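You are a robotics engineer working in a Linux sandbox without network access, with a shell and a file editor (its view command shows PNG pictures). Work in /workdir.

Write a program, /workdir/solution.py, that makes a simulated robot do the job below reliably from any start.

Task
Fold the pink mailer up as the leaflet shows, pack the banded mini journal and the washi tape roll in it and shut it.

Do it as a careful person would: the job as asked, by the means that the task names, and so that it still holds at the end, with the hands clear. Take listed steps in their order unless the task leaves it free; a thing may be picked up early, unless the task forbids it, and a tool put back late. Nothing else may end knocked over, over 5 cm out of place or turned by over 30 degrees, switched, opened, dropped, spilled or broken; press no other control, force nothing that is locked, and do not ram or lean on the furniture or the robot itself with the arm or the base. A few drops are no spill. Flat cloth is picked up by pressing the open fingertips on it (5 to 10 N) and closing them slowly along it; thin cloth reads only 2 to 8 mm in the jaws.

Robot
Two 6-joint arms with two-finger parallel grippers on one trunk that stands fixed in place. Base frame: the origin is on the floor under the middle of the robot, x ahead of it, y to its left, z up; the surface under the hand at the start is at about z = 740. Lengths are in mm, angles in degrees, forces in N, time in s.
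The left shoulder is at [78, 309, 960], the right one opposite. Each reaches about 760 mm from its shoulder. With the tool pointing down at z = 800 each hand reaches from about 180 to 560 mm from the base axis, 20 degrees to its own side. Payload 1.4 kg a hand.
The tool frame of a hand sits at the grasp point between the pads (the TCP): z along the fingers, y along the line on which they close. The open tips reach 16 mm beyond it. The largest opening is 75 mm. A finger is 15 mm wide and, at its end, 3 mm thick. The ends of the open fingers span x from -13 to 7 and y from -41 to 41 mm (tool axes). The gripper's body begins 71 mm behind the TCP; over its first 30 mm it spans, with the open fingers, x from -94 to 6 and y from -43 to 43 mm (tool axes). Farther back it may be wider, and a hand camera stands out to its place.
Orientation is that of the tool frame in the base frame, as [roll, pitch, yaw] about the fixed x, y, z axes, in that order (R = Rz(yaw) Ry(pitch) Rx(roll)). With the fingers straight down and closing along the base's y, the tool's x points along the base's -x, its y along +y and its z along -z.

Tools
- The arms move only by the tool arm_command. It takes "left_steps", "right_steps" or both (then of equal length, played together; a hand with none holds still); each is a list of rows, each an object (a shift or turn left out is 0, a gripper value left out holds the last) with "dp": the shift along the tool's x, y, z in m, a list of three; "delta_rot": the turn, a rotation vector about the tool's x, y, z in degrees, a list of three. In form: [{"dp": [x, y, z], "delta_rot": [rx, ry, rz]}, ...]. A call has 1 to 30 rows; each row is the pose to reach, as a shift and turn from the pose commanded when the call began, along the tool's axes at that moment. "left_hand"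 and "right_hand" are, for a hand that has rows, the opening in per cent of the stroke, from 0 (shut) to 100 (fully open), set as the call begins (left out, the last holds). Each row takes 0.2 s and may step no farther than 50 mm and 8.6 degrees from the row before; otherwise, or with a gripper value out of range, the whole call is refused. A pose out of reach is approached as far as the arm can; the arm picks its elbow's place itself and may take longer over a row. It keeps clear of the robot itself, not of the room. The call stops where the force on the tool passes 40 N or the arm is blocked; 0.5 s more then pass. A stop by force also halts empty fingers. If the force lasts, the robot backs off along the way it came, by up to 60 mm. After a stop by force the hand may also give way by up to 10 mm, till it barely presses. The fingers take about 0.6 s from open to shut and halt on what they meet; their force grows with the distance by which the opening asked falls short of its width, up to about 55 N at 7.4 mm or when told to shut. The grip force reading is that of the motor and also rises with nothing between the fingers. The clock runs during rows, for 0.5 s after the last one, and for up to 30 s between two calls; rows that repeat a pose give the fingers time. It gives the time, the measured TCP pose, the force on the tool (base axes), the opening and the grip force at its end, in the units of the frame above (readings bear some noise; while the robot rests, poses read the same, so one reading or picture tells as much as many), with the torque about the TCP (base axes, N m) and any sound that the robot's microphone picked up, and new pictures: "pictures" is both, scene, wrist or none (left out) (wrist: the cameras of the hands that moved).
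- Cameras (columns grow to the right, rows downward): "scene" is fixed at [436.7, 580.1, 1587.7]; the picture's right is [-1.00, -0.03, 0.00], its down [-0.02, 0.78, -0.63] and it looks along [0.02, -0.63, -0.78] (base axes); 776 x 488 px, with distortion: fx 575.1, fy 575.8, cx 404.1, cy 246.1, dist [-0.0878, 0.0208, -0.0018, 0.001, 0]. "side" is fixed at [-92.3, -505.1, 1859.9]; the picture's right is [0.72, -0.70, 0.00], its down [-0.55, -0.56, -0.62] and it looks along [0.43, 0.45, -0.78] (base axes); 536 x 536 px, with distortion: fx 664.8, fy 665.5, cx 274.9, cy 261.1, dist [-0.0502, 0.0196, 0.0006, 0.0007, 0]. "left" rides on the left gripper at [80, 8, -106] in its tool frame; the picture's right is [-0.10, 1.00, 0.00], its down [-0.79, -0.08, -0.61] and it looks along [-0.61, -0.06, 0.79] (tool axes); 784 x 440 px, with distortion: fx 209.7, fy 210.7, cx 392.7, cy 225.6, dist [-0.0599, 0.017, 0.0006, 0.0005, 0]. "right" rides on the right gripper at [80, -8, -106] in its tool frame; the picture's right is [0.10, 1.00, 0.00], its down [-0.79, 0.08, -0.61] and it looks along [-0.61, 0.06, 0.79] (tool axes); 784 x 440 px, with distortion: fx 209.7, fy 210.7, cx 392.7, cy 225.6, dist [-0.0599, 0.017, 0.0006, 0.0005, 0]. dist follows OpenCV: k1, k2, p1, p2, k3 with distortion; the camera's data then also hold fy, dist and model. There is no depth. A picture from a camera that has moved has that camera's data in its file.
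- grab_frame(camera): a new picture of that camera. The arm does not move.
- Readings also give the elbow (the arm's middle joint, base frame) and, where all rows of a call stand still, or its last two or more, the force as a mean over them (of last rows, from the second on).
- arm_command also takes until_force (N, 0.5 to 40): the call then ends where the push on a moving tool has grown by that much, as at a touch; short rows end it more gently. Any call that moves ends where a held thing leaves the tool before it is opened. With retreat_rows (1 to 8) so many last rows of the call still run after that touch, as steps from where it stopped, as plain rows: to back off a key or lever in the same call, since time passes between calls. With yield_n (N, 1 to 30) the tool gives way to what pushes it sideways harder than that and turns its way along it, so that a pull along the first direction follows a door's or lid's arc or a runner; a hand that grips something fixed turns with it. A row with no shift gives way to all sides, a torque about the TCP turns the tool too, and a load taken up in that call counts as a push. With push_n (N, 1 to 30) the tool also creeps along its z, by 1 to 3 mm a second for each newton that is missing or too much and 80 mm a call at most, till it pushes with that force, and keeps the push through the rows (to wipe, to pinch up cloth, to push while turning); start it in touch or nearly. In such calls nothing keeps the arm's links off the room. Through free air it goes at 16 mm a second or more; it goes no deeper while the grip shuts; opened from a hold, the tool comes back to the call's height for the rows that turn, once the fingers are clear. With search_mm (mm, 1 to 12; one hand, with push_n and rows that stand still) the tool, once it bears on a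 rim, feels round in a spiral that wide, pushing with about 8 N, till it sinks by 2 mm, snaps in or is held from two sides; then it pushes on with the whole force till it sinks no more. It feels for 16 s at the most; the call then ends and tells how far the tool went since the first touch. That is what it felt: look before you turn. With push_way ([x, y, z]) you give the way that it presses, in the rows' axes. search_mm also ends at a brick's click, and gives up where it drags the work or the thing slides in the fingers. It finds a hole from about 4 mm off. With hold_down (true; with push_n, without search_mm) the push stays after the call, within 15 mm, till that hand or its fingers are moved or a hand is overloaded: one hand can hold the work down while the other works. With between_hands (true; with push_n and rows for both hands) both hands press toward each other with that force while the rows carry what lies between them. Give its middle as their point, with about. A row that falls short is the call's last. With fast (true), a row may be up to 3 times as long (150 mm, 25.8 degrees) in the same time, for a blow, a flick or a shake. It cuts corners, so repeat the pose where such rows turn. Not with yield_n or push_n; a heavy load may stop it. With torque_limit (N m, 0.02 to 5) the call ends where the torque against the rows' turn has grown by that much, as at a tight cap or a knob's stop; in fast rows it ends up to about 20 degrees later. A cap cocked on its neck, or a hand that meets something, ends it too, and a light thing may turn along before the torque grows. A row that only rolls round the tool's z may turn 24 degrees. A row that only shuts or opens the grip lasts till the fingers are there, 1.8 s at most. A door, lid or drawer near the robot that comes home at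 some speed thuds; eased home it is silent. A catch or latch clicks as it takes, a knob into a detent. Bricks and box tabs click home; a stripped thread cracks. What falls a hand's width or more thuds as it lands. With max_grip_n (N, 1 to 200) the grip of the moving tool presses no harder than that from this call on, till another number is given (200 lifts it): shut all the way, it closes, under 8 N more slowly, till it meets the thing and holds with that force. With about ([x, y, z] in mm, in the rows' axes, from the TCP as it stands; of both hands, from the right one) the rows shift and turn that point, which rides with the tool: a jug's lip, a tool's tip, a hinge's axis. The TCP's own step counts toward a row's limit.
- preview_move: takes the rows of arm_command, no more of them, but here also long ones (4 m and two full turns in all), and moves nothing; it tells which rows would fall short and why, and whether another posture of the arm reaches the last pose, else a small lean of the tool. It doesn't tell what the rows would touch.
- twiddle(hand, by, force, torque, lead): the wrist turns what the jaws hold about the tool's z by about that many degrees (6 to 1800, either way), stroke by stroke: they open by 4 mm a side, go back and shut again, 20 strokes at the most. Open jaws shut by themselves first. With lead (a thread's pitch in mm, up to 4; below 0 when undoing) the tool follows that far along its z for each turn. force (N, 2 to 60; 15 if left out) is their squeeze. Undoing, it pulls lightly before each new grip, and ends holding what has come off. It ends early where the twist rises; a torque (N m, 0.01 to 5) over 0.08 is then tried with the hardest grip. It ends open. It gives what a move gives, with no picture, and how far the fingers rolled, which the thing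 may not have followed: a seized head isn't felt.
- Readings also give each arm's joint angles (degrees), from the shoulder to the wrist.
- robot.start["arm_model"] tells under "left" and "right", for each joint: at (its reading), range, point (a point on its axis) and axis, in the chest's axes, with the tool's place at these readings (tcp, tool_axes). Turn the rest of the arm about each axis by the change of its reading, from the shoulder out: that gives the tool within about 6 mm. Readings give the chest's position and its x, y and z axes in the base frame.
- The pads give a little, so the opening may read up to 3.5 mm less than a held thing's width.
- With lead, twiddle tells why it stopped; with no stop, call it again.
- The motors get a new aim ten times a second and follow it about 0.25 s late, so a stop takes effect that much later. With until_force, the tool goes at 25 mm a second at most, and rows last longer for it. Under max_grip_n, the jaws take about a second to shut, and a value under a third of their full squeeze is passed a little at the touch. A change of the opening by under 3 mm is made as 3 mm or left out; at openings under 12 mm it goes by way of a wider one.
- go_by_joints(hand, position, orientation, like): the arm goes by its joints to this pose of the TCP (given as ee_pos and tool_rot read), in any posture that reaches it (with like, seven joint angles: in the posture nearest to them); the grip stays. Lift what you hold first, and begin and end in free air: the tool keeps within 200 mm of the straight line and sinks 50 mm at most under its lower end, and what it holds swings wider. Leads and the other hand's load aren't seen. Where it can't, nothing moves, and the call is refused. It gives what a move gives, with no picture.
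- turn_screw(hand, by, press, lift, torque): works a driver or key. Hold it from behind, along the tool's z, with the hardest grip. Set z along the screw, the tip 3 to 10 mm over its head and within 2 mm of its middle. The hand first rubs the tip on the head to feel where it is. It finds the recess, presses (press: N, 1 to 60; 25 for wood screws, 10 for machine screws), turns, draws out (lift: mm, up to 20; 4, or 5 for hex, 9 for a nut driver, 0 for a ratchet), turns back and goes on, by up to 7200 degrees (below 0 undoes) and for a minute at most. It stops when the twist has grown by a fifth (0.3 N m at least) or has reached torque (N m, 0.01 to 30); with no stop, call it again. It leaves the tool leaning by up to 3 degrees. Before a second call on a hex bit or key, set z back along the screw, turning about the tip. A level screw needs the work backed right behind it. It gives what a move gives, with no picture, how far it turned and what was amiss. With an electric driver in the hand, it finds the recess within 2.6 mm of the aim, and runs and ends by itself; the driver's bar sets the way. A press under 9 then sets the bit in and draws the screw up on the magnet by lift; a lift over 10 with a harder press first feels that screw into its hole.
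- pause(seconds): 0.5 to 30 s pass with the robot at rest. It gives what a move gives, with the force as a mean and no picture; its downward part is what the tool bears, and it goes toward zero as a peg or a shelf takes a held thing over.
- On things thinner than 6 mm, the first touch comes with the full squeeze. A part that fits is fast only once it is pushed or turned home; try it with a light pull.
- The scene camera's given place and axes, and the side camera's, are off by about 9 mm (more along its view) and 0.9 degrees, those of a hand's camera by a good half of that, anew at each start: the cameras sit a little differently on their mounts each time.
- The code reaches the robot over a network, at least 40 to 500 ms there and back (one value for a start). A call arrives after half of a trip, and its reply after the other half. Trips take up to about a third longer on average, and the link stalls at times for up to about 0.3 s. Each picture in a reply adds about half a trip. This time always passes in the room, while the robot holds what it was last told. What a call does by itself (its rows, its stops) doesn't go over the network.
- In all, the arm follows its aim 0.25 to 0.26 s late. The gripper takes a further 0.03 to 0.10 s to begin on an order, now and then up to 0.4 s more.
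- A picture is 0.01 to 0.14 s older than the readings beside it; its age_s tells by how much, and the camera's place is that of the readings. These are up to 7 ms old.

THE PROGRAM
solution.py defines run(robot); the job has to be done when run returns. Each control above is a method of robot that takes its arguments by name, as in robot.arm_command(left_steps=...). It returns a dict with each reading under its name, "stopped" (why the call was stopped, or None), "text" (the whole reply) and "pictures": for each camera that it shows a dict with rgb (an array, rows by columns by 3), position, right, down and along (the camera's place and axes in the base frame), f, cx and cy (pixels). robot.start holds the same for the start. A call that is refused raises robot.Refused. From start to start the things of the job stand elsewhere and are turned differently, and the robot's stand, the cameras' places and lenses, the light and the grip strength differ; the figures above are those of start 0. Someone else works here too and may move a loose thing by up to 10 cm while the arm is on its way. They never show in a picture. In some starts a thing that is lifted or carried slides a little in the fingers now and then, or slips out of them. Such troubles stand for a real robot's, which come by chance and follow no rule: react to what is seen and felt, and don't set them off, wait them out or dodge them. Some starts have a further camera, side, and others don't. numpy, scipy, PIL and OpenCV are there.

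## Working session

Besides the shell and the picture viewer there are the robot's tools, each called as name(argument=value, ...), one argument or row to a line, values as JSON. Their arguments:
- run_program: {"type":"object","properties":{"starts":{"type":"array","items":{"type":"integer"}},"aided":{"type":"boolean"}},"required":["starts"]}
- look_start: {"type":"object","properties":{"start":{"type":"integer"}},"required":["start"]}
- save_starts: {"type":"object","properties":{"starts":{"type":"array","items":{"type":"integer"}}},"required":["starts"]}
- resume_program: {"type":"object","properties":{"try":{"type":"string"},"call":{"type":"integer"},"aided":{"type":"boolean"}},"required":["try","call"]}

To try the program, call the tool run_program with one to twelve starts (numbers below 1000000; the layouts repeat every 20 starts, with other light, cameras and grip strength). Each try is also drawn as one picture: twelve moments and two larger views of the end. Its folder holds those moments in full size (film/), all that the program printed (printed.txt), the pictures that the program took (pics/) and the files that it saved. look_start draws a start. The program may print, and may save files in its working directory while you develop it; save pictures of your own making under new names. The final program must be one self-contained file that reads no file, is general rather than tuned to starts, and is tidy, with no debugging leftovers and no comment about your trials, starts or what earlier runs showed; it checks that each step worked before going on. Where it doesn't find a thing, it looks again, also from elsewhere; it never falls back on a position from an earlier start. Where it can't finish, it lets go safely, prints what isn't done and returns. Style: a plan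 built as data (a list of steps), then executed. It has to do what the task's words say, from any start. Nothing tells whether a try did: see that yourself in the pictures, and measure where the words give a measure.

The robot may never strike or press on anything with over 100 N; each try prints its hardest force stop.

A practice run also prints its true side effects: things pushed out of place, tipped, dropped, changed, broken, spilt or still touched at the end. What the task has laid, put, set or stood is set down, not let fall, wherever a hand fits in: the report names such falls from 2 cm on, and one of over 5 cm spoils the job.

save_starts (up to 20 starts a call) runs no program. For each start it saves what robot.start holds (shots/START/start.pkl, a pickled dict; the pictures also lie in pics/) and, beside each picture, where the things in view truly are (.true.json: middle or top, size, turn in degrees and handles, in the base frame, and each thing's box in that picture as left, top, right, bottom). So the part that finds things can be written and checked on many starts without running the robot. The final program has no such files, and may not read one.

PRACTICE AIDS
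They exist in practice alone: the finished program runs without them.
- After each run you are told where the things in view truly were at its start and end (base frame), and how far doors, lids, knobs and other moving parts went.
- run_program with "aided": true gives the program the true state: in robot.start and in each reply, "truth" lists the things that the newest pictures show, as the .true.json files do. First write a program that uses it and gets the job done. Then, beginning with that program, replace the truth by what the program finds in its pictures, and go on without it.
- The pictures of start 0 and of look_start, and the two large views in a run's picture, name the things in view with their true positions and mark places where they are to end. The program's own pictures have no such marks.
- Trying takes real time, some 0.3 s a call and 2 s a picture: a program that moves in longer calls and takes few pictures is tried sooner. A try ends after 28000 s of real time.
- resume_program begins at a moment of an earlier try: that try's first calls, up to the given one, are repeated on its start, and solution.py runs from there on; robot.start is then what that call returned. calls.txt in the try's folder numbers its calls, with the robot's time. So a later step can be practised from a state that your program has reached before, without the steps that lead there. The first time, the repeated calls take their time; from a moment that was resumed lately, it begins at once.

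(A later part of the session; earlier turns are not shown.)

```bash
cd /workdir && cat src/b_model.py src/c2_eyes.py src/d1_bench.py src/e_plan.py
```

```text
# ---------------------------------------------------------------- the mailer
# Its frame: origin in the middle of the floor, x to the right, y toward the lid.
# A panel's frame: x along its crease, y away from it, z out of its inner face.

CARD = 3.0


def crease(x, y, heading):
    return shift(x, y) @ rot(z=heading - 90)


def mirrored(half):
    return half + [(-x, y) for x, y in half[::-1]]


def panel_table():
    """name: (parent, crease in the parent's frame, outline)"""
    ear = [(3.5, 0), (3.5, 45), (6.5, 48), (39.5, 48), (54.5, 22), (56, 0)]
    wing = [(3.5, 0), (6.5, 13), (16.5, 28), (32.5, 41), (45.5, 49.5), (75.5, 49.5), (92.5, 0)]
    table = {
        'floor': (None, shift(z=CARD / 2), mirrored([(88.3, -51.5), (88.3, 51.5)])),
        'front': ('floor', crease(0, -51.5, -90), mirrored([(85, 0), (85, 57.5), (10, 57.5), (7, 50.5), (2, 47.7)])),
        'back': ('floor', crease(0, 51.5, 90), mirrored([(85, 0), (85, 58)])),
        'lid': ('back', crease(0, 58, 90), mirrored([(77, 0), (77, 100)])),
        'flap': ('lid', crease(0, 100, 90), mirrored([(73, 0), (73, 31.5), (70.3, 41.5), (63, 48.8), (53, 51.5)]))}
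    for side, s in SIDE.items():
        out = 90 - 90 * s
        table.update({
            side + ' front ear': ('front', crease(-85 * s, 0, 180 - out), [(s * x, y) for x, y in ear]),
            side + ' back ear': ('back', crease(85 * s, 0, out), [(-s * x, y) for x, y in ear]),
            side + ' wing': ('lid', crease(77 * s, 0, out), [(-s * x, y) for x, y in wing]),
            side + ' outer': ('floor', crease(88.3 * s, 0, out), mirrored([(53, 0), (53, 57.9)])),
            side + ' top': (side + ' outer', crease(0, 57.9, 90), mirrored([(49, 0), (49, 6.9)])),
            side + ' inner': (side + ' top', crease(0, 6.9, 90), mirrored([(49, 0), (45.5, 56.9), (8.5, 56.9), (8.5, 59.9)]))})
    return table


PANELS = panel_table()
CREASES = [name for name in PANELS if name != 'floor']


def dots_on(outline, step=7):
    outline = np.array(outline, np.float32)
    grid = np.mgrid[-90:91:step, -52:101:step].reshape(2, -1).T
    inside = [p for p in grid if cv2.pointPolygonTest(outline, (float(p[0]), float(p[1])), False) > 0]
    rim = [p for a, b in zip(outline, np.roll(outline, 1, 0)) for p in np.linspace(a, b, 2 + int(np.linalg.norm(b - a) / step))]
    dots = np.array(inside + rim)
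    return np.c_[dots, np.zeros(len(dots))]


CORNERS = {name: np.c_[outline, np.zeros(len(outline))] for name, (_, _, outline) in PANELS.items()}
DOTS = {name: dots_on(outline) for name, (_, _, outline) in PANELS.items()}


class Mailer:
    """Where the mailer lies and how far each crease is folded."""

    def __init__(self, frame, angles=None):
        self.frame = frame
        self.angles = dict(angles or dict.fromkeys(CREASES, 0.0))

    def folded(self, changes):
        return Mailer(self.frame, {**self.angles, **changes})

    def placed(self, x, y, yaw, pitch=0, roll=0, lift=0):
        """The same mailer at a stance: its lowest corner is lift above the table."""
        box = Mailer(rot(z=yaw) @ rot(y=roll) @ rot(x=pitch), self.angles)
        box.frame = shift(x, y, TABLE + CARD / 2 + lift - box.corners()[:, 2].min()) @ box.frame
        return box

    def stance(self):
        pitch, roll, yaw = Rotation.from_matrix(self.frame[:3, :3]).as_euler('xyz', degrees=True)
        return np.array([*self.frame[:2, 3], yaw, pitch, roll, self.corners()[:, 2].min() - TABLE - CARD / 2])

    def toward(self, other, share):
        angles = {name: angle + share * (other.angles[name] - angle) for name, angle in self.angles.items()}
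        return Mailer(self.frame, angles).placed(*self.stance() + share * (other.stance() - self.stance()))

    def hinge(self, name):
        """The frame that a panel would have with its own crease flat."""
        parent, place, _ = PANELS[name]
        return (self.frame if parent is None else self.panel(parent)) @ place

    def panel(self, name):
        return self.hinge(name) @ rot(x=self.angles.get(name, 0))

    def panels(self):
        frames = {None: self.frame}
        for name, (parent, place, _) in PANELS.items():
            frames[name] = frames[parent] @ place @ rot(x=self.angles.get(name, 0))
        return frames

    def dots(self, table=DOTS):
        frames = self.panels()
        return np.vstack([apply(frames[name], table[name]) for name in PANELS])

    def corners(self):
        return self.dots(CORNERS)

    def corners_of(self, name):
        return apply(self.panel(name), CORNERS[name])


def upright(angle, lean, camera):
    """Tool turn in a crease's frame: the fingers lie in the plane at angle about the crease, the wrist
    leans toward the camera's side by lean, and that side is +x or -x."""
    T = np.eye(4)
    T[:3, 2] = -camera * sin(lean), -cos(lean), 0
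    T[:3, 0] = camera * cos(lean), -sin(lean), 0
    T[:3, 1] = np.cross(T[:3, 2], T[:3, 0])
    return rot(x=angle) @ T


def leaning(hand, heading, lean, spin=0):
    """Tool turn in the mailer's frame: the wrist leans to the front (heading 0) or to the hand's own side (90);
    the camera is on that side, turned further by spin."""
    return rot(z=heading * SIDE[hand]) @ rot(x=lean) @ rot(z=90 + spin * SIDE[hand]) @ DOWN


def tip_at(point, turn, across=0.0):
    """Tool pose with a fingertip, across off the tool's middle, at point."""
    return shift(*point) @ turn @ shift(*-(TIP + [0, across, 0]))


def polar(along, radius, angle):
    return np.array([along, radius * cos(angle), radius * sin(angle)])


# ---------------------------------------------------------------- the cameras

ARM_DOUBT = np.array([12, 6, 6, 0.7, 1, 0.7, 1, 1, 1, 3, 1.5, 2.5, 4, 4, 6, 0.5, 0.5, 0.5])
TRUNK = np.array([(x, y, 860, 50) for x in (0, 60, 125) for y in range(-360, 361, 45)] + [(0, 0, z, 45) for z in range(900, 1500, 50)])


def spread(distance, angle):
    return np.diag(np.square([distance] * 3 + [angle] * 3))


class Eyes:
    """Takes pictures, and learns from pictures of the flat mailer where the cameras and the arms truly are."""

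    def __init__(self, rig):
        self.rig = rig
        self.given = {name: given_pose(picture) for name, picture in rig.reply['pictures'].items()}
        for hand in HANDS:
            self.given[hand] = inv(rig[hand].reading) @ self.given[hand]
        self.reset()

    def reset(self):
        self.fixed = {name: pose for name, pose in self.given.items() if name not in HANDS}
        self.sightings, self.whites, self.calibrated = [], {}, False

    def doubt(self, name, trusted):
        if not self.calibrated:
            return spread(10, 3) if name in HANDS else spread(8, 0.7)
        return spread(0.6, 0.2) if name == trusted else spread(2, 0.4) if name in HANDS else spread(1.5, 0.08)

    def robot_balls(self):
        balls = [TRUNK]
        for hand, arm in self.rig.arms.items():
            q = inverse(hand, arm.pose)[0]
            base, _, elbow = forward(hand, q)[1][:3]
            balls += [arm_shape(hand, q, arm.width), np.c_[np.linspace(base, elbow, 8), [48] * 8]]
        return np.vstack(balls)

    def place(self, name, q, push=np.zeros(6)):
        return self.rig[name].place(q, push) @ self.rig[name].mount @ self.given[name]

    def view(self, name, trusted=None, picture=None):
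        picture = picture or self.rig.robot.grab_frame(camera=name)['pictures'][name]
        pose = self.place(name, self.rig[name].q, self.rig[name].push) if name in HANDS else self.fixed[name]
        balls = self.robot_balls()
        balls = balls[np.linalg.norm(balls[:, :3] - pose[:3, 3], axis=1) > balls[:, 3] + 25]
        white = np.median(self.whites[name], 0) if self.calibrated else None
        view = View(picture, pose, self.doubt(name, trusted), balls + (0, 0, 0, 6), white)
        if not self.calibrated:
            self.whites.setdefault(name, []).append(view.white)
        return view

    def views(self, names=None, trusted=None):
        return [self.view(name, trusted) for name in names or [*self.fixed, *HANDS]]

    def sighted(self, name):
        return sum(name == other for other, *_ in self.sightings)

    def sight(self, name, view, box):
        """Note where a camera is, seen from the flat mailer. False if its picture doesn't show that well."""
        _, doubt = fit(box, [view], flat_doubt(1e-3, 1e-3), (20, 12, 8, 4, 3))
        expected, seen = view.support(box)
        if seen < max(60, 0.7 * expected):
            return False
        weights = np.linalg.cholesky(inv(doubt[-6:, -6:] + spread(0.4, 0.1))).T
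        self.sightings.append((name, self.rig[name].q if name in HANDS else None, inv(box.frame) @ view.pose, weights))
        return True

    def calibrate(self, box):
        """Explain all sightings by the errors of the arms and the place of the mailer, which is given back."""
        def misses(x):
            for k, hand in enumerate(HANDS):
                self.rig[hand].calibrate(x[3 + 18 * k:][:18] * ARM_DOUBT)
            frame, rows = on_table(*x[:3]), [x[3:]]
            for name, q, pose, weights in self.sightings:
                if name in HANDS:
                    rows.append(weights @ gap(self.place(name, q), frame @ pose))
                else:
                    rows.append(gap(self.given[name], frame @ pose) / np.repeat([8, 0.7], 3))
            return np.concatenate(rows)

        x = np.concatenate([place_of(box.frame)] + [self.rig[hand].errors / ARM_DOUBT for hand in HANDS])
        miss, step, trust = misses(x), 0, 1
        J = np.array([misses(x + 0.01 * way) - miss for way in np.eye(len(x))]).T * 100
        for _ in range(10):
            step = -np.linalg.solve(J.T * trust @ J, J.T * trust @ miss)
            trust = 1 / np.hypot(1, (miss + J @ step) / 2)
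        x = x + step
        self.miss = misses(x)[36:]  #dev
        misses(x)
        self.fixed.update({name: on_table(*x[:3]) @ pose for name, _, pose, _ in self.sightings if name not in HANDS})
        for arm in self.rig.arms.values():
            arm.aim = arm.pose
        return Mailer(on_table(*x[:3]))


# ---------------------------------------------------------------- looking and getting about

TRAIL = 100
FIXTURES = {'board': (shift(), np.array([[-50, -90, -50], [50, 90, 20]])),
            'leaflet': (rot(x=LEAFLET_SLOPE), np.array([[-210, -5, -120], [210, 300, 0]]))}


def back_off(T, distance):
    return T @ shift(z=-distance)


def down(force):
    return np.array([0, 0, -force])


def require(condition, complaint):
    if not condition:
        raise Trouble(complaint)


class Bench:
    """The robot, and what it knows of the table before it."""

    def __init__(self, robot):
        self.rig = Rig(robot)
        self.eyes = Eyes(self.rig)
        self.box = self.seen = Mailer(np.eye(4))
        self.fixtures, self.grips, self.pins = {}, {}, set()
        self.hold = self.taken = None

    def level(self):
        return on_table(*place_of(self.box.frame))

    def room(self, points, names=FIXTURES):
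        """How far points are from the order board with its items, and from the leaflet."""
        room = np.full(np.shape(points)[:-1], 500.0)
        for name in set(names) & set(self.fixtures):
            room = np.minimum(room, off_block(apply(inv(self.fixtures[name] @ FIXTURES[name][0]), points), FIXTURES[name][1]))
        return room

    def obstacles(self, names=FIXTURES):
        """A function that tells how far points are from the mailer and from these fixtures."""
        card = cKDTree(self.box.dots())
        return lambda points: np.minimum(card.query(points)[0], self.room(points, names))

    def reach(self, hand, pose, width=None):
        self.rig.travel(hand, pose, self.obstacles(), width)

    def approach(self, hand, pose, width=None):
        """Reach a pose that depends on the mailer and look from there, till the mailer is where it was thought to be."""
        for _ in range(3):
            aimed = pose()
            self.reach(hand, aimed, width)
            self.look(hand)
            if np.linalg.norm(gap(aimed, pose())) < 20:
                return
            if not self.clear(hand):
                self.draw_back(hand)
                self.look(hand)
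        raise Trouble('the mailer does not stay in place')

    def clear(self, hand):
        return self.rig.clearance(hand, [inverse(hand, self.rig[hand].pose)[0]], self.obstacles()).min() > 10

    def draw_back(self, hand):
        T = self.rig[hand].pose
        way = [back_off(T, 45), shift(z=35) @ back_off(T, 45)]
        self.go(hand, *[pose if leeway(hand, [pose]) > 0 else shift(z=20) @ T for pose in way], speed=60)

    def swung(self, hand, T):
        """The pose turned about the vertical through the fingertips by as little as brings it well within reach."""
        tip, angles = shift(*apply(T, TIP)), np.arange(-14, 15)
        poses = np.array([tip @ rot(z=angle) @ inv(tip) @ T for angle in angles])
        return poses[np.argmax(np.minimum(leeways(hand, poses), 8) - np.abs(angles) / 4)]

    def go(self, hand, *waypoints, **options):
        return self.rig.move({hand: list(waypoints)}, **options)

    def park(self, hand, distance=190):
        """Wait beside the mailer, with the camera on it."""
        y = np.clip(self.box.frame[1, 3] - SIDE[hand] * distance, -330, 470)
        self.reach(hand, tip_at((np.interp(y, (380, 470), (355, 300)), y, TABLE + 150), rot(x=10 * SIDE[hand]) @ DOWN))

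    def look(self, hand=None):
        """See how the mailer stands and is folded; the camera of the hand that is to work on it counts most."""
        views = self.eyes.views(trusted=hand)
        aloft = (self.rig[hand].pose for hand, (name, _) in self.grips.items() if name not in ('lid', 'front'))
        box = follow(self.box, self.seen, views, next(aloft, None), [name for name, _ in self.grips.values()])
        require(support(box, views) > 0.58, 'the mailer does not look as it should')
        self.box = self.seen = box
        self.grips = {hand: (name, inv(self.box.panel(name)) @ self.rig[hand].pose) for hand, (name, _) in self.grips.items()}

    def spot(self, name, seek, middle, step):
        """The frame of a thing that seek(views) finds near middle; if need be the right hand looks from further places."""
        earlier = []
        for x, y in middle + step * np.array([(0, 0), (1, 0), (-1, 0), (0, -1), (0, 1)]):
            lean = np.interp(x, (300, 600), (0, 30))
            self.reach('right', tip_at((np.clip(x - 10 - 3.3 * lean, 270, 480), y, TABLE + 150), rot(y=-lean) @ DOWN), STROKE)
            self.go('right', self.rig['right'].aim)
            earlier += self.eyes.views(['right'])
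            score, frame = seek(earlier + self.eyes.views(self.eyes.fixed))
            print('  spot', name, round(score, 2), place_of(frame))  #dev
            if score > 0.7:
                return frame
        raise Trouble('the %s is not to be seen' % name)

    def stand(self, box, x, y, *stance):
        """The mailer at a stance, or as much to the left of it as keeps it off the order board."""
        for aside in range(0, 31, 5):
            placed = box.placed(x, y + aside, *stance)
            if self.room(placed.dots(), ['board']).min() > 8:
                break
        return placed

    def lookouts(self, hand, count=8):
        """Unlike poses from which a hand's camera sees most of the flat mailer, in a short round."""
        chance, rim, middle, poses = np.random.default_rng(0), self.box.corners(), 100 - 100 * SIDE[hand], []
        for _ in range(3000):
            point = chance.uniform((280, middle - 160, TABLE + 60), (440, middle + 160, TABLE + 150))
            T = tip_at(point, rot(z=-90) @ leaning(hand, *chance.uniform((0, 0, -130), (120, 55, 60))))
            x, y, z = apply(inv(T @ self.eyes.given[hand]), rim).T
            seen = (np.abs(x) < 1.8 * z) & (np.abs(y) < z) & ((np.abs(x) > 0.55 * z) | (y < 0))
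            if seen.mean() > 0.6:
                balls = apply(T, hand_shape(STROKE)[:, :3])
                if balls[:, 2].min() > TABLE + 55 and self.room(balls, ['leaflet']).min() > 60 and leeway(hand, [T]) > 9:
                    poses.append(T)
        require(len(poses) >= count, 'the %s hand cannot get a view of the mailer' % hand)
        q, chosen = np.vstack([self.rig[hand].q, inverse(hand, np.array(poses))[0]]), [0]
        apart = np.linalg.norm(q[:, None] - q, axis=2)
        for _ in range(count):
            chosen.append(apart[chosen].min(0).argmax())
        for k in range(count):
            chosen[k + 1:] = sorted(chosen[k + 1:], key=apart[chosen[k]].__getitem__)
        return [poses[k - 1] for k in chosen[1:]]

    def find_leaflet(self, views):
        """The leaflet stands behind the mailer and faces the robot."""
        score, frame = PATTERNS['leaflet'].seek(views, 0, (660, 150), 200, self.box)
        print('  leaflet', round(score, 2), place_of(frame))  #dev
        if score > 0.4:
            self.fixtures['leaflet'] = frame

    def survey(self):
        """Find the flat mailer and the leaflet, and calibrate the arms and cameras on the mailer."""
        eyes = self.eyes
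        eyes.reset()
        views = eyes.views()
        self.box = fit(find(self.box, views), views, flat_doubt(15, 5), (24, 16, 8, 4))[0]
        require(sum(eyes.sight(name, view, self.box) for name, view in zip([*eyes.fixed, *HANDS], views)) >= 2, 'the flat mailer is not to be seen')
        self.find_leaflet(views)
        for hand in HANDS[::-1]:
            self.box = eyes.calibrate(self.box)
            self.park(OTHER[hand], 400)
            for pose in self.lookouts(hand):
                with suppress(Trouble):
                    self.reach(hand, pose, STROKE)
                self.go(hand, self.rig[hand].aim)
                names = [hand] + [name for name in eyes.fixed if not eyes.sighted(name)]
                if any([eyes.sight(name, eyes.view(name), self.box) for name in names]):
                    self.box = eyes.calibrate(self.box)
                    print('  sight', hand, len(eyes.sightings), np.abs(eyes.miss).max().round(1))  #dev
                else:  #dev
                    print('  NO sight', hand)  #dev
            require(eyes.sighted(hand) >= 5, 'the %s camera saw too little of the mailer' % hand)
        eyes.fixed = {name: pose for name, pose in eyes.fixed.items() if eyes.sighted(name)}
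        require(eyes.fixed, 'no fixed camera shows the mailer')
        self.park('left', 400)
        self.fixtures['board'] = self.spot('order board', lambda views: PATTERNS['board'].seek(views, 4, (400, -150), 260, self.box), (410, -210), 110)
        views = eyes.views()
        require(max(support(self.box, [view]) for view in views) > 0.6, 'the mailer was moved while it was being measured')
        self.seen, eyes.calibrated = self.box, True
        self.find_leaflet(views)


# ---------------------------------------------------------------- the plan
# A step's place is how the mailer is brought to where the hands can work on it, and its hold how one hand keeps it
# there. Place, hold and action are each a method of Job with its arguments. folds are the least angles that the
# creases must be seen to have afterwards.

Step = namedtuple('Step', 'title place hold action folds')

LINED_UP = Job.line_up,
ON_THE_LEFT = Job.fetch, 378, 205, -89
IN_THE_MIDDLE = Job.fetch, 405, 92, -88

BY_FLAP = Job.take_flap, 'left'
BY_LID = Job.steady_back, 'left', 378, 200, -88
FLAT_ON_TABLE = Job.pin_floor, 'right', *SCOOP_PIN
LEFT_ON_FLOOR = Job.pin_floor, 'left', -30, -21, 45
RIGHT_ON_FLOOR = Job.pin_floor, 'right', 33, -15, 57, 37
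LEFT_ON_WALL = Job.pin_wall, 'left'
LEFT_ON_CONTENTS = Job.pin_contents, 'left', 68, 30, 31
RIGHT_ON_CONTENTS = Job.pin_contents, 'right', 80, 41, 29

PLAN = [
    Step('find the mailer', None, None, (Job.survey,), {}),
    Step('lift a side flap to carry it by', LINED_UP, FLAT_ON_TABLE, (Job.crease_flap, 'left'), {'left top': 32}),
    Step('fold up the back wall', None, BY_FLAP, (Job.twist_wall, 'back'), {'back': 58}),
    Step('fold up the front wall', None, BY_FLAP, (Job.twist_wall, 'front'), {'front': 66}),
    Step('fold in the right back ear', ON_THE_LEFT, LEFT_ON_FLOOR, (Job.poke_ear, 'right', 'back'), {'right back ear': 68}),
    Step('fold in the right front ear', ON_THE_LEFT, LEFT_ON_FLOOR, (Job.poke_ear, 'right', 'front'), {'right front ear': 68}),
    Step('crease the right side wall', ON_THE_LEFT, LEFT_ON_FLOOR, (Job.prepare_wall, 'right'), {'right top': 30, 'right outer': 10}),
    Step('stand the right side wall', ON_THE_LEFT, LEFT_ON_FLOOR, (Job.stand_wall, 'right'), {'right outer': 36}),
    Step('roll the right inner wall in', None, BY_LID, (Job.roll_right_wall,), {'right outer': 85, 'right inner': 80}),
    Step('lean the lid back', IN_THE_MIDDLE, RIGHT_ON_FLOOR, (Job.lean_lid, 'left'), {}),
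    Step('fold in the left back ear', IN_THE_MIDDLE, RIGHT_ON_FLOOR, (Job.poke_ear, 'left', 'back'), {'left back ear': 68}),
    Step('fold in the left front ear', IN_THE_MIDDLE, RIGHT_ON_FLOOR, (Job.poke_ear, 'left', 'front'), {'left front ear': 68}),
    Step('crease the left side wall', IN_THE_MIDDLE, RIGHT_ON_FLOOR, (Job.prepare_wall, 'left'), {'left outer': 10}),
    Step('stand the left side wall', IN_THE_MIDDLE, RIGHT_ON_FLOOR, (Job.stand_wall, 'left'), {'left outer': 36}),
    Step('roll the left inner wall in', IN_THE_MIDDLE, RIGHT_ON_FLOOR, (Job.roll_wall, 'left'), {'left outer': 85, 'left inner': 80}),
    Step('pack the washi tape', IN_THE_MIDDLE, None, (Job.pack, 'tape'), {}),
    Step('pack the journal', IN_THE_MIDDLE, None, (Job.pack, 'journal'), {}),
    Step('fold the left lid wing', IN_THE_MIDDLE, RIGHT_ON_CONTENTS, (Job.fold_wing, 'left'), {'left wing': 80}),
    Step('fold the right lid wing', IN_THE_MIDDLE, LEFT_ON_CONTENTS, (Job.fold_wing, 'right'), {'right wing': 80}),
    Step('fold the tuck flap', IN_THE_MIDDLE, LEFT_ON_WALL, (Job.bend_tuck, 'right'), {'flap': 52}),
    Step('shut the lid', IN_THE_MIDDLE, LEFT_ON_WALL, (Job.shut_lid, 'right'), {'lid': 74}),
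    Step('press the lid home', None, None, (Job.press_lid, 'right'), {'lid': 84}),
    Step('see that it stays shut', None, None, (Job.wait_clear,), {'lid': 84}),
]
ATTEMPTS = 4


def shortfall(job, step):
    """The creases that are not folded as far as the step asks."""
    return [name for name, least in step.folds.items() if job.box.angles[name] < least]


def perform(job, step):
    if step.place:
        step.place[0](job, *step.place[1:])
    if step.hold != job.hold:
        job.change_hold(step.hold)
    step.action[0](job, *step.action[1:])
    job.look()
    require(not shortfall(job, step), 'not folded far enough: ' + ', '.join(shortfall(job, step)))


def execute(job, plan):
    """Do the steps in turn. After trouble, go back to any whose folds have sprung open. Gives the steps that are not done."""
    waiting, troubles, upset, mishaps = list(plan), Counter(), False, (Trouble, job.rig.robot.Refused)
    while waiting and max(troubles.values(), default=0) < ATTEMPTS:
        try:
            if upset:
                job.regroup()
                job.mark('regrouped')  #dev
                recent = plan[max(0, plan.index(waiting[0]) - 4):-1]
                waiting = [step for step in recent if (shortfall(job, step) if step.folds else step in waiting)] + plan[-1:]
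            upset = False
            job.step = waiting[0].title  #dev
            perform(job, waiting[0])
            job.mark(waiting[0].title)  #dev
            del waiting[0]
        except mishaps as trouble:
            print('%s: %s' % (waiting[0].title, trouble))
            job.mark('TROUBLE ' + waiting[0].title); job.troubles.append(waiting[0].title)  #dev
            troubles[waiting[0].title] += 1
            upset = True
    if upset:
        with suppress(*mishaps):
            job.regroup()
    return waiting


def run(robot):
    undone = execute(Job(robot), PLAN)
    print('Not done: ' + '; '.join(step.title for step in undone) if undone else 'The mailer is folded, packed and shut.')
```

```bash
cd /workdir && sed -n 1,430p src/d_skills.py
```

```text
# ---------------------------------------------------------------- handling the card

WALL = 57.9
SCOOP_PLACE, SCOOP_PIN = (350, 130, -112), (10, -10, 110, 35, 15)


def flap_grip(side, lean=18, ahead=25, depth=20):
    """A grip on a side's inner wall, ahead of its middle, with the camera to the front."""
    return side + ' inner', tip_at((SIDE[side] * ahead, 56.9 - depth, 0), upright(0, lean, SIDE[side]))


def ear_grip(side, wall, lean, height=32, depth=20):
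    """A grip on an ear, from its free end, with the camera toward the wall's foot."""
    top = SIDE[side] * (1 if wall == 'front' else -1)
    return '%s %s ear' % (side, wall), tip_at((top * height, 48 - depth, 0), upright(0, -lean, -top))


def on_lid(name, along, lid, flap=0):
    """A point on the outside of the lid or its tuck flap at these angles, in the mailer's frame."""
    return apply(Mailer(shift()).folded({'back': 90, 'lid': lid, 'flap': flap}).panel(name), (15, along, -FACE))


LID_GRIP = 'lid', tip_at((-55, 78, 0), upright(0, -32, 1))
FRONT_GRIP = 'front', tip_at((40, 35, 0), upright(0, 8, 1))
TUCK_GRIP = 'flap', tip_at((35, 32, 0), upright(0, 40, 1))


# How far each ear is swept and at what height; then, at three angles, the hand's heading, lean and spin.
EAR_SWEEPS = {
    'right back ear': (146, 12, (20, 115, 165), (95, 40, 30), (42, 42, 42), (-97, -80, -85)),
    'right front ear': (137, 12, (20, 115, 165), (78, 80, 105), (44, 42, 35), (0, -35, -75)),
    'left back ear': (146, 30, (0, 75, 145), (103, 50, 26), (32, 44, 47), (-102, -78, -78)),
    'left front ear': (142, 30, (0, 75, 145), (1, 29, 73), (20, 48, 57), (-91, -33, -45))}

WING_SWEEPS = {'right': ((98, 59, 62), (62, 42, 52), (-115, -122, -128)), 'left': ((102, 62, 46), (37, 45, 48), (-101, -116, -113))}


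class FlapEdge:
    """Tool poses at the free edge of a side flap that lies flat, about the two creases at its top."""
    RADIUS, JAWS = 60.4, 44

    def __init__(self, frame, side):
        self.side, self.frame = SIDE[side], Mailer(frame).hinge(side + ' inner') @ shift(y=-3.5)

    def pad(self, width=JAWS):
        return TIP - [0, self.side * width / 2, 0]

    def finger(self, point, force, slope, width):
        turn = rot(z=-self.side * np.interp(slope, [55, 75], [0, 12])) @ upright(slope, 18, self.side)
        return pushing(self.frame @ tip_at(point, turn, self.pad(width)[1]), self.frame[:3, :3] @ force, self.pad(width))

    def beside(self, out, up, thrust=0, press=0):
        """The outer pad on the table beside the edge, or so far from there."""
        return self.finger((25 * self.side, self.RADIUS + out, up - 2.5), (0, -thrust, -press), 83, self.JAWS)

    def bearing(self, angle, slope, sunk, thrust, width=JAWS):
        """The outer pad bearing the edge, which is raised by angle and has slid up the pad by sunk."""
        spring = 1.2 + 130 * np.radians(min(angle, 11 + 0.45 * angle)) / self.RADIUS
        force = polar(0, spring if thrust else 1, angle + 90) - polar(0, thrust, angle)
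        return self.finger(polar(25 * self.side, self.RADIUS, angle) - polar(0, sunk, slope), force, slope, width)

    def under(self, pose):
        return np.hypot(*apply(inv(self.frame) @ pose, self.pad())[1:]) < self.RADIUS - 7


class SideFlap:
    """Tool poses at a side flap, given in its cross-section: outward and upward from the foot of its outer wall."""

    def __init__(self, box, side):
        self.side, self.frame = SIDE[side], box.hinge(side + ' outer')

    def jaws(self, tip, slope, width, force=(0, 0), ahead=None, pinch=0):
        """The inner fingertip at tip, the fingers rising from it at slope; with pinch, that tip bears on the
        inner wall's foot and the other finger on the outer wall's top."""
        pad = TIP + [0, self.side * width / 2, 0]
        turn = upright(slope, np.interp(slope, [25, 50], [10, 31]), self.side)
        ahead = ahead or np.interp(tip[1], [10, 45], [16, 27])
        T, push = pushing(self.frame @ tip_at((self.side * ahead, *tip), turn, pad[1]), self.frame[:3, :3] @ (0, *force), pad)
        return T, push + np.r_[0, 0, 0, self.frame[:3, 0] * 45 * pinch]

    def astride(self, outer, top, inner, inside, outside, force=0, aside=0):
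        """A fingertip on the inner wall and one on the outer, so far from their top, with the creases at these angles."""
        knee = polar(0, WALL, outer) + polar(0, 6.9, outer + top)
        a = (knee + polar(0, inside, outer + top + inner) + polar(0, 1.5, outer + top + inner - 90))[1:]
        span = (polar(0, WALL - outside, outer) + polar(0, 1.5, outer - 90))[1:] - a
        width = np.linalg.norm(span)
        return self.jaws(a + (aside, 0), 90 + np.degrees(np.arctan2(*span[::-1])), width, polar(0, force, outer + 90)[1:]), width


# An item's faces and width; the turns at which it is gripped, how far askew, how far behind its middle and how hard;
# its place across the floor; and the colour that it shows there, over at least so many square mm.
Item = namedtuple('Item', 'faces width turns skews offset squeeze place colour area')
ITEMS = {'tape': Item(['tape'], 42, range(0, 360, 15), [0], 5, 10, 32, sky_blue, 70),
         'journal': Item(['cover', 'back cover'], 53, (0, 180), range(-24, 25, 6), 23, 35, -26, plain, 1600)}

# For a wall: the stances on the way to its ear, the lean and skew of the bite, the stance of the twist and those after it.
TWISTS = {'back': ([(360, 220, -98, 35)], 20, 18, (357, 130, -98, 5, -7, 86), [(360, 220, -98, 35)]),
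          'front': ([(378, 222, -80, 0, 0, 15), (376, 225, -62, -33)], 40, 8, (340, 115, -101, 20, 5, 115), [(375, 205, -90, 0, 0, 30), (375, 205, -90)])}


class Job(Bench):
    def insist(self, hand, way, within=2):
        """Press on till the fingertips are as far along way as they are aimed."""
        arm = self.rig[hand]
        for _ in range(8):
            if (apply(arm.aim, TIP) - apply(arm.pose, TIP)) @ way < within:
                return
            self.go(hand, arm.pushed(way))

    def scoop_merit(self):
        """A function that tells how easily the left flap is scooped up where the mailer has these frames."""
        frame = on_table(*SCOOP_PLACE)
        edge, (name, grip) = FlapEdge(frame, 'left'), flap_grip('left')
        broken = Mailer(frame).folded({'left top': 94, 'left inner': 6}).panel(name) @ grip
        pin = frame @ tip_at((*SCOOP_PIN[:2], CARD), leaning('right', *SCOOP_PIN[2:4]))
        keys = {'left': [edge.beside(0, 0, 11, 4), edge.bearing(26, 72, 2, 8), edge.bearing(36, 48, 12, 4), pushing(broken, apply(rot(z=SCOOP_PLACE[2]), (10, 0, -4)))],
                'right': [pushing(pin, down(SCOOP_PIN[4]))]}
        keys = {hand: inv(frame) @ [self.rig[hand].order(*key) for key in rows] for hand, rows in keys.items()}
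        return lambda frames: np.min([leeways(hand, frames[:, None] @ commands).min(1) for hand, commands in keys.items()], 0)

    def line_up(self):
        """Push the flat mailer to where its left flap can be scooped up."""
        pusher = Pusher(self.eyes.views(), self.room, self.scoop_merit())
        for count in range(12):
            self.look()
            worth = pusher.worth(self.level()[None])[0]
            attainable, push = (worth, None) if worth > 9 else pusher.first_push(self.level(), 12, SCOOP_PLACE)
            print('  worth %.0f of %.0f' % (worth, attainable), place_of(self.box.frame))  #dev
            if worth > max(3.3, attainable - 3 - count / 2):
                return
            require(attainable > 3.3, 'there is no room to push the mailer within reach')
            self.push(*push)
        raise Trouble('the mailer did not come within reach')

    def push(self, way, strides, eases):
        """Land a fingertip beside an edge of the flat mailer and slide it over the table, trailing if it can."""
        def merit(choice):
            (hand, turn), ease = choice
            ends = self.level() @ PUSH_MOTION[way, [0, strides]]
            dig = max(digging(hand, tip_at(apply(F, PUSH_POINT[way]), turn), F[:3, :3] @ PUSH_WAY[way]) for F in ends)
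            return min(ease, 14) - 14 * abs(dig + 0.35)

        (hand, turn), _ = max((choice for choice in zip(PUSH_TURNS, eases) if choice[1] > 6), key=merit)

        def finger(stride, out=0, up=0, press=0, thrust=0):
            frame = self.level() @ PUSH_MOTION[way, stride]
            heading = frame[:3, :3] @ PUSH_WAY[way]
            return pushing(tip_at(apply(frame, PUSH_POINT[way]) - out * heading + (0, 0, up), turn), thrust * heading + down(press))

        self.park(OTHER[hand], 400)
        before = self.level()
        self.reach(hand, finger(0, 12, 40)[0], 0)
        self.look(hand)
        if np.linalg.norm(gap(before, self.level())) > 12:
            return
        self.go(hand, finger(0, 12, 10), speed=60)
        self.rig.settle(hand)
        self.go(hand, finger(0, 12), finger(0, 12, 0, 4), speed=14)
        if self.go(hand, *[finger(stride, 0, 0, 4, 3) for stride in range(strides + 1)], speed=40):
            self.rig.learn_lag(hand, 0.6)
            self.go(hand, finger(strides, 0, 0, 2, 3), speed=25)
        self.rig[hand].lag *= 0.3
        T, back = self.rig[hand].pose, finger(strides, 4)[0][:3, 3] - finger(strides)[0][:3, 3]
        self.go(hand, shift(*back + (0, 0, 4)) @ T, shift(*3 * back + (0, 0, 50)) @ T, speed=60)
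        self.box = Mailer(self.level() @ PUSH_MOTION[way, strides], self.box.angles)
        print('  pushed', hand, PUSH_POINT[way], strides, 'to', place_of(self.box.frame))  #dev

    def eased(self, box):
        """The mailer moved aside by as little as lets the hands that hold it follow."""
        def merit(step):
            commands = {hand: self.rig[hand].order(shift(*step) @ box.panel(name) @ grip, np.zeros(6)) for hand, (name, grip) in self.grips.items()}
            return min(3, *[leeway(hand, [T]) for hand, T in commands.items()]) - np.linalg.norm(step) / 12

        if merit((0, 0)) == 3:
            return box
        step = max(product(range(-12, 31, 6), range(-16, 17, 8)), key=merit)
        print('  eased', step, round(merit((0, 0)), 1), round(merit(step), 1))  #dev
        return Mailer(shift(*step) @ box.frame, box.angles)

    def bring(self, *goals, press=0, speed=110, spin=30):
        """Take the mailer through these states with the hands that hold it."""
        paths = {hand: [] for hand in self.grips}
        for goal in goals:
            ends = [gap(self.box.panel(name) @ grip, goal.panel(name) @ grip) for name, grip in self.grips.values()]
            count = 1 + int(max(max(np.linalg.norm(step[:3]) / 40, np.linalg.norm(step[3:]) / 11) for step in ends))
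            for state in [self.box.toward(goal, share) for share in np.linspace(0, 1, count + 1)[1:]]:
                self.box = self.eased(state)
                for hand, (name, grip) in self.grips.items():
                    paths[hand].append(pushing(self.box.panel(name) @ grip, down(press)))
        if not self.rig.move(paths, speed=speed, spin=spin):
            name, grip = self.grips['left']
            self.box = Mailer(self.rig['left'].pose @ inv(self.box.panel(name) @ grip) @ self.box.frame, self.box.angles)
            raise Trouble('an arm was stopped with the mailer in its hand')
        self.check_grips()

    def check_grips(self):
        for hand in self.grips:
            require(self.rig[hand].width > 1, 'the card slipped out of the %s hand' % hand)

    def bite(self, hand, name, grip, width, skew=0, run_up=45):
        """Come in along a panel, or askew to it, and close the jaws on it."""
        def poses():
            bitten = self.box.folded({name: self.box.angles[name] + skew})
            T = bitten.panel(name) @ grip
            return bitten, T, shift(*self.box.panel(name)[:3, 2] * -37 * sin(skew)) @ T

        self.approach(hand, lambda: back_off(poses()[2], run_up), width)
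        bitten, T, opened = poses()
        self.go(hand, back_off(opened, run_up))
        self.rig.settle(hand)
        self.go(hand, opened, speed=50)
        self.peek('in', hand)  #dev
        self.go(hand, opened, T, width=0, max_grip_n=200, dwell=3, speed=40)
        self.box, self.grips[hand] = bitten, (name, grip)
        self.peek('bitten', hand)  #dev
        require(self.rig[hand].width > 1, 'the %s hand missed the %s' % (hand, name))

    def let_go(self, hand):
        T, (width, distance) = self.rig[hand].aim, (40, 70) if self.grips[hand][0] == 'lid' else (30, 45)
        self.go(hand, T, T, back_off(T, distance), width=width, speed=70)
        del self.grips[hand]

    def pin(self, hand, point, turn, force, brace=(0, 0)):
        """Hold the mailer down with the shut fingers."""
        def pose(height):
            return self.level() @ shift(z=height) @ tip_at(point, turn)

        self.approach(hand, lambda: back_off(pose(45), 38), 0)
        self.go(hand, pose(45), pose(10), speed=70)
        self.rig.settle(hand, 1.5)
        self.go(hand, pose(-2), self.bearing_down(hand, pose(0), force, brace), speed=14)
        self.pins.add(hand)
        self.peek('pinned', hand)  #dev

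    def bearing_down(self, hand, T, force, brace=(0, 0)):
        """A waypoint that presses down; far out, where the arm is soft, it leans outward a little."""
        outward = T[:3, 3] - [60, -300 * SIDE[hand], T[2, 3]]
        for slant in np.arange(0, 0.21, 0.04):
            push = self.level()[:3, :3] @ (*brace, -force) + outward / np.linalg.norm(outward) * slant * force
            trail = np.linalg.norm(gap(T, self.rig[hand].order(*pushing(T, push)))[:3])
            if trail < TRAIL:
                break
        return pushing(T, push * min(1, TRAIL / trail))

    def unpin(self, hand):
        T = self.rig[hand].aim
        self.go(hand, shift(z=3) @ T, back_off(shift(z=25) @ T, 45), speed=70)
        self.pins.discard(hand)

    def pin_floor(self, hand, x, y, heading, lean=35, force=17):
        self.pin(hand, (x, y, CARD), leaning(hand, heading, lean), force, (-3 * SIDE[hand], 0))

    def pin_wall(self, hand):
        """Hold the mailer down with one fingertip on top of a side wall; the other, against the wall's outside, keeps it there."""
        def jaws(out, up):
            return SideFlap(Mailer(self.level()), hand).jaws((out - 5.2, WALL + FACE + up), 42, 10, ahead=5)[0]

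        self.approach(hand, lambda: back_off(jaws(12, 30), 38), 10)
        self.go(hand, jaws(12, 30), jaws(9, 3.5), speed=70)
        self.rig.settle(hand, 1)
        self.pins.add(hand)
        for waypoints in ([jaws(-2.5, 3.5), pushing(jaws(-2.5, -1), down(4))], [self.bearing_down(hand, jaws(-1, 0), 15, (-2.5 * SIDE[hand], 0))]):
            self.go(hand, *waypoints, speed=14)
            self.peek('pinned', hand)  #dev
            require(self.rig[hand].pose[2, 3] > jaws(0, -6)[2, 3], 'the %s fingers slid off the wall' % hand)

    def lift_edge(self, hand, thrust, rows):
        """Land a pad beside a side flap, bear against its edge and go on through rows of bearings. Gives the lag in free air."""
        edge = FlapEdge(self.level(), hand)
        self.go(hand, edge.beside(6, 10), speed=50)
        self.rig.settle(hand, 1)
        free = self.rig[hand].lag.copy()
        self.go(hand, edge.beside(6, -1), edge.beside(6, 0, 0, 4), edge.beside(0, 0, thrust / 2.5, 4), edge.beside(0, 0, thrust, 4), speed=14)
        for bearings in rows:
            self.go(hand, *[edge.bearing(*bearing) for bearing in bearings], speed=45)
            self.peek('scoop', hand, all=[hand + ' outer', hand + ' top', hand + ' inner'])  #dev
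            self.rig.learn_lag(hand, 0.5)
        return free

    def scoop(self, hand):
        """Take hold of a flat side flap: bend its edge up till it stays off the table, then slide a pad in under it."""
        arm = self.rig[hand]
        self.approach(hand, lambda: FlapEdge(self.level(), hand).beside(6, 37)[0], FlapEdge.JAWS)
        for attempt in range(6):
            edge = FlapEdge(self.level(), hand)
            if attempt % 2:
                free = self.lift_edge(hand, 4, [[(9, 80, 4, 4), (18, 70, 7, 3), (26, 58, 10, 3)], [(36, 48, 14, 2)]])
                if edge.under(arm.pose):
                    break
            else:
                free = self.lift_edge(hand, 11, [[(9, 83, 2, 8), (18, 80, 2, 8), (26, 80, 2, 8)], [(42, 78, 2, 7)], [(42 + 4 * attempt, 78, 2, 7)]])
            arm.lag = free
            self.go(hand, edge.beside(12, 32), speed=50)
            self.look(hand)
        else:
            raise Trouble('the %s flap did not lift' % hand)
        for row in ((44, 48, 20, 2), (50, 52, 22, 0)):
            self.go(hand, edge.bearing(*row), speed=50)
            self.rig.learn_lag(hand, 0.6)
        self.go(hand, edge.bearing(50, 52, 22, 0, 22), width=22)
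        self.box = self.box.folded({hand + ' top': 26, hand + ' inner': 26})
        name, grip = self.grips[hand] = flap_grip(hand)
        self.go(hand, self.box.panel(name) @ grip, width=0, max_grip_n=200, dwell=3)
        arm.lag = free
        self.peek('bitten', hand)  #dev
        require(arm.width > 1, 'the %s hand missed the flap' % hand)

    def lead_flap(self, hand, *rows, speed=50):
        """Lead the side flap in the hand through rows of its three angles, a thrust along its outer wall and a lift."""
        name, grip = self.grips[hand]
        path = []
        for outer, top, inner, thrust, lift in rows:
            self.box = self.box.folded({hand + ' outer': outer, hand + ' top': top, hand + ' inner': inner})
            T = self.box.panel(name) @ grip
            force = self.box.panel(hand + ' outer')[:3, :3] @ (0, -thrust, lift)
            path.append(pushing(T, force, apply(inv(T), self.box.panel(name)[:3, 3])))
        require(self.go(hand, *path, speed=speed), 'the %s arm was stopped at the side flap' % hand)

    def break_top(self, hand):
        """Of the two creases at a side wall's top, make the outer one give way: the thrust adds to its load."""
        self.lead_flap(hand, (0, 26, 24, 0, -4), (0, 30, 24, 6, -4), (0, 40, 22, 10, -4), speed=40)
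        self.lead_flap(hand, *[(0, top, inner, 10, -4) for top, inner in ((52, 18), (64, 14), (76, 11), (88, 8), (94, 6))])
        self.rig.wait(10)
        self.peek('top', hand)  #dev
        self.lead_flap(hand, (0, 82, 8, 0, -1), (0, 52, 6, 0, 0))

    def lift_wall(self, hand):
        """Lift a side's outer wall by its flap, so that a finger fits under it."""
        self.lead_flap(hand, (2, 60, 8, 0, 1), (12, 60, 8, 0, 4), (26, 55, 8, 0, 4), (44, 45, 6, 0, 3))
        self.peek('lifted', hand)  #dev
        self.lead_flap(hand, (24, 46, 9, 0, 0))
        self.let_go(hand)

    def stand_wall(self, hand):
        """Push a side's outer wall upright with the shut fingers."""
        def finger(angle, force=0, aside=0):
            tip = (polar(0, np.interp(angle, [30, 75], [47, 43]), angle) + polar(0, 5, angle - 90))[1:] + (aside, 0)
            return SideFlap(self.box, hand).jaws(tip, np.interp(angle, [20, 90], [28, 55]), 0, polar(0, force, angle + 90)[1:], 12)

        start = self.box.angles[hand + ' outer'] - 3
        self.reach(hand, back_off(finger(start, aside=25)[0], 30), 0)
        self.go(hand, finger(start, aside=25), speed=60)
        self.rig.settle(hand)
        free = self.rig[hand].lag.copy()
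        for rows in (((start, 0), (30, 3), (45, 4), (60, 4)), ((75, 3), (89, 3))):
            self.go(hand, *[finger(max(angle, start), force) for angle, force in rows], speed=50)
            self.rig.learn_lag(hand, 0.4)
        for _ in range(3):
            self.go(hand, finger(89, 3), dwell=2)
            self.rig.learn_lag(hand, 0.7)
        self.rig.wait(8)
        self.peek('stood', hand)  #dev
        self.rig[hand].lag = free
        self.go(hand, finger(70), finger(50), finger(40, aside=25), speed=60)
        self.box = self.box.folded({hand + ' outer': 51})

    def poke_ear(self, hand, wall):
        """Sweep an ear round its upright crease with the shut fingers."""
        s, t, name = SIDE[hand], 1 if wall == 'back' else -1, '%s %s ear' % (hand, wall)
        goal, height, angles, *turns = EAR_SWEEPS[name]
        arm = self.rig[hand]

        def finger(angle, radius=33, force=0):
            C = self.box.hinge(name)
            point = apply(C, polar(-s * t * height, radius, angle) - polar(0, 5, angle + 90))
            point[2] = max(point[2], TABLE + 12)
            turn = rot(z=place_of(self.box.frame)[2]) @ leaning(hand, *[np.interp(angle, angles, row) for row in turns])
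            return pushing(self.swung(hand, tip_at(point, turn) @ shift(x=4)), C[:3, :3] @ polar(0, force, angle + 90))

        self.approach(hand, lambda: self.swung(hand, back_off(finger(-30, 45)[0], 25)), 0)
        self.go(hand, finger(-30, 45), speed=60)
        self.rig.settle(hand, 2)
        free = arm.lag.copy()
        for angle in (0, 20, 40, 60, 85, 110, goal - 10, goal):
            self.go(hand, finger(angle, force=1.5), speed=60)
            self.rig.learn_lag(hand, 0.6)
        self.peek('poked', hand)  #dev
        self.rig.wait(15)
        arm.lag = free
        self.go(hand, *[finger(a) for a in (120, 100, 85, 65)], finger(50, 45), back_off(finger(45, 55)[0], 40), speed=70)
        self.box = self.box.folded({name: 82})

    def take_lid(self, hand):
        """Take the lid by its corner, and draw the back wall upright by it."""
        name, grip = LID_GRIP
        straight = self.box.folded({'back': 88, 'lid': 0})
        T = straight.panel(name) @ grip
        opened = shift(*apply(self.box.panel(name) @ grip, TIP - [0, 0, 30]) - apply(T, TIP - [0, 0, 30])) @ T
        self.reach(hand, back_off(opened, 60), 62)
        self.rig.settle(hand, 2)
        self.go(hand, opened, speed=60)
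        self.go(hand, opened, pushing(T, down(2)), width=0, max_grip_n=200, dwell=3, speed=60)
        require(self.rig[hand].width > 1, 'the left hand missed the lid')
        self.box, self.grips[hand] = straight, LID_GRIP
        self.look()

    def steady_back(self, hand, *place):
        """Hold the back wall upright, and the mailer down, by the lid."""
        self.take_lid(hand)
        self.bring(self.stand(self.box.folded({'back': 89, 'lid': 9}), *place), press=-1, speed=60)
        self.bring(self.box, press=7)

    def right_front(self):
        """Push the front wall upright; it stays close to that."""
        def finger(angle, force=0, off=4):
            P = self.box.folded({'front': angle}).panel('front')
            turn = rot(z=place_of(self.box.frame)[2]) @ leaning('right', 45, 25, 50)
            return pushing(tip_at(apply(P, (-45, 45, -off)), turn), P[:3, 2] * force)

        start = self.box.angles['front']
        self.reach('right', finger(start, off=20)[0], 0)
        self.rig.settle('right', 2)
        self.go('right', finger(85, 0.5), finger(96, 0.5), speed=25, dwell=2)
        self.peek('front', 'right')  #dev
        self.go('right', finger(start, off=20), speed=20)
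        self.box = self.box.folded({'front': 85})

    def roll_wall(self, hand):
        """With a finger on either side, roll a side's inner wall over the ears and squeeze it till its tab is in the slot."""
        flap, arm, clicks = SideFlap(self.box, hand), self.rig[hand], self.rig.clicks
        slant = sum(self.box.angles[hand + part] for part in (' outer', ' top', ' inner'))
        (ready, _), width = flap.astride(55, 70, 14, 42, 20, aside=45 + 1.6 * max(0, 105 - slant))
        self.reach(hand, ready, width)
        self.rig.settle(hand)
        free = arm.lag.copy()
        for rows in ([(55, 70, 14, 42, 20, 1, 20), (57, 70, 14, 42, 20, 1), (70, 70, 14, 42, 20, 1)],
                     [(80, 70, 14, 42, 20, 1), (86, 70, 16, 41, 20, 1)]):
            self.go(hand, *[flap.astride(*row)[0] for row in rows], speed=50)
```

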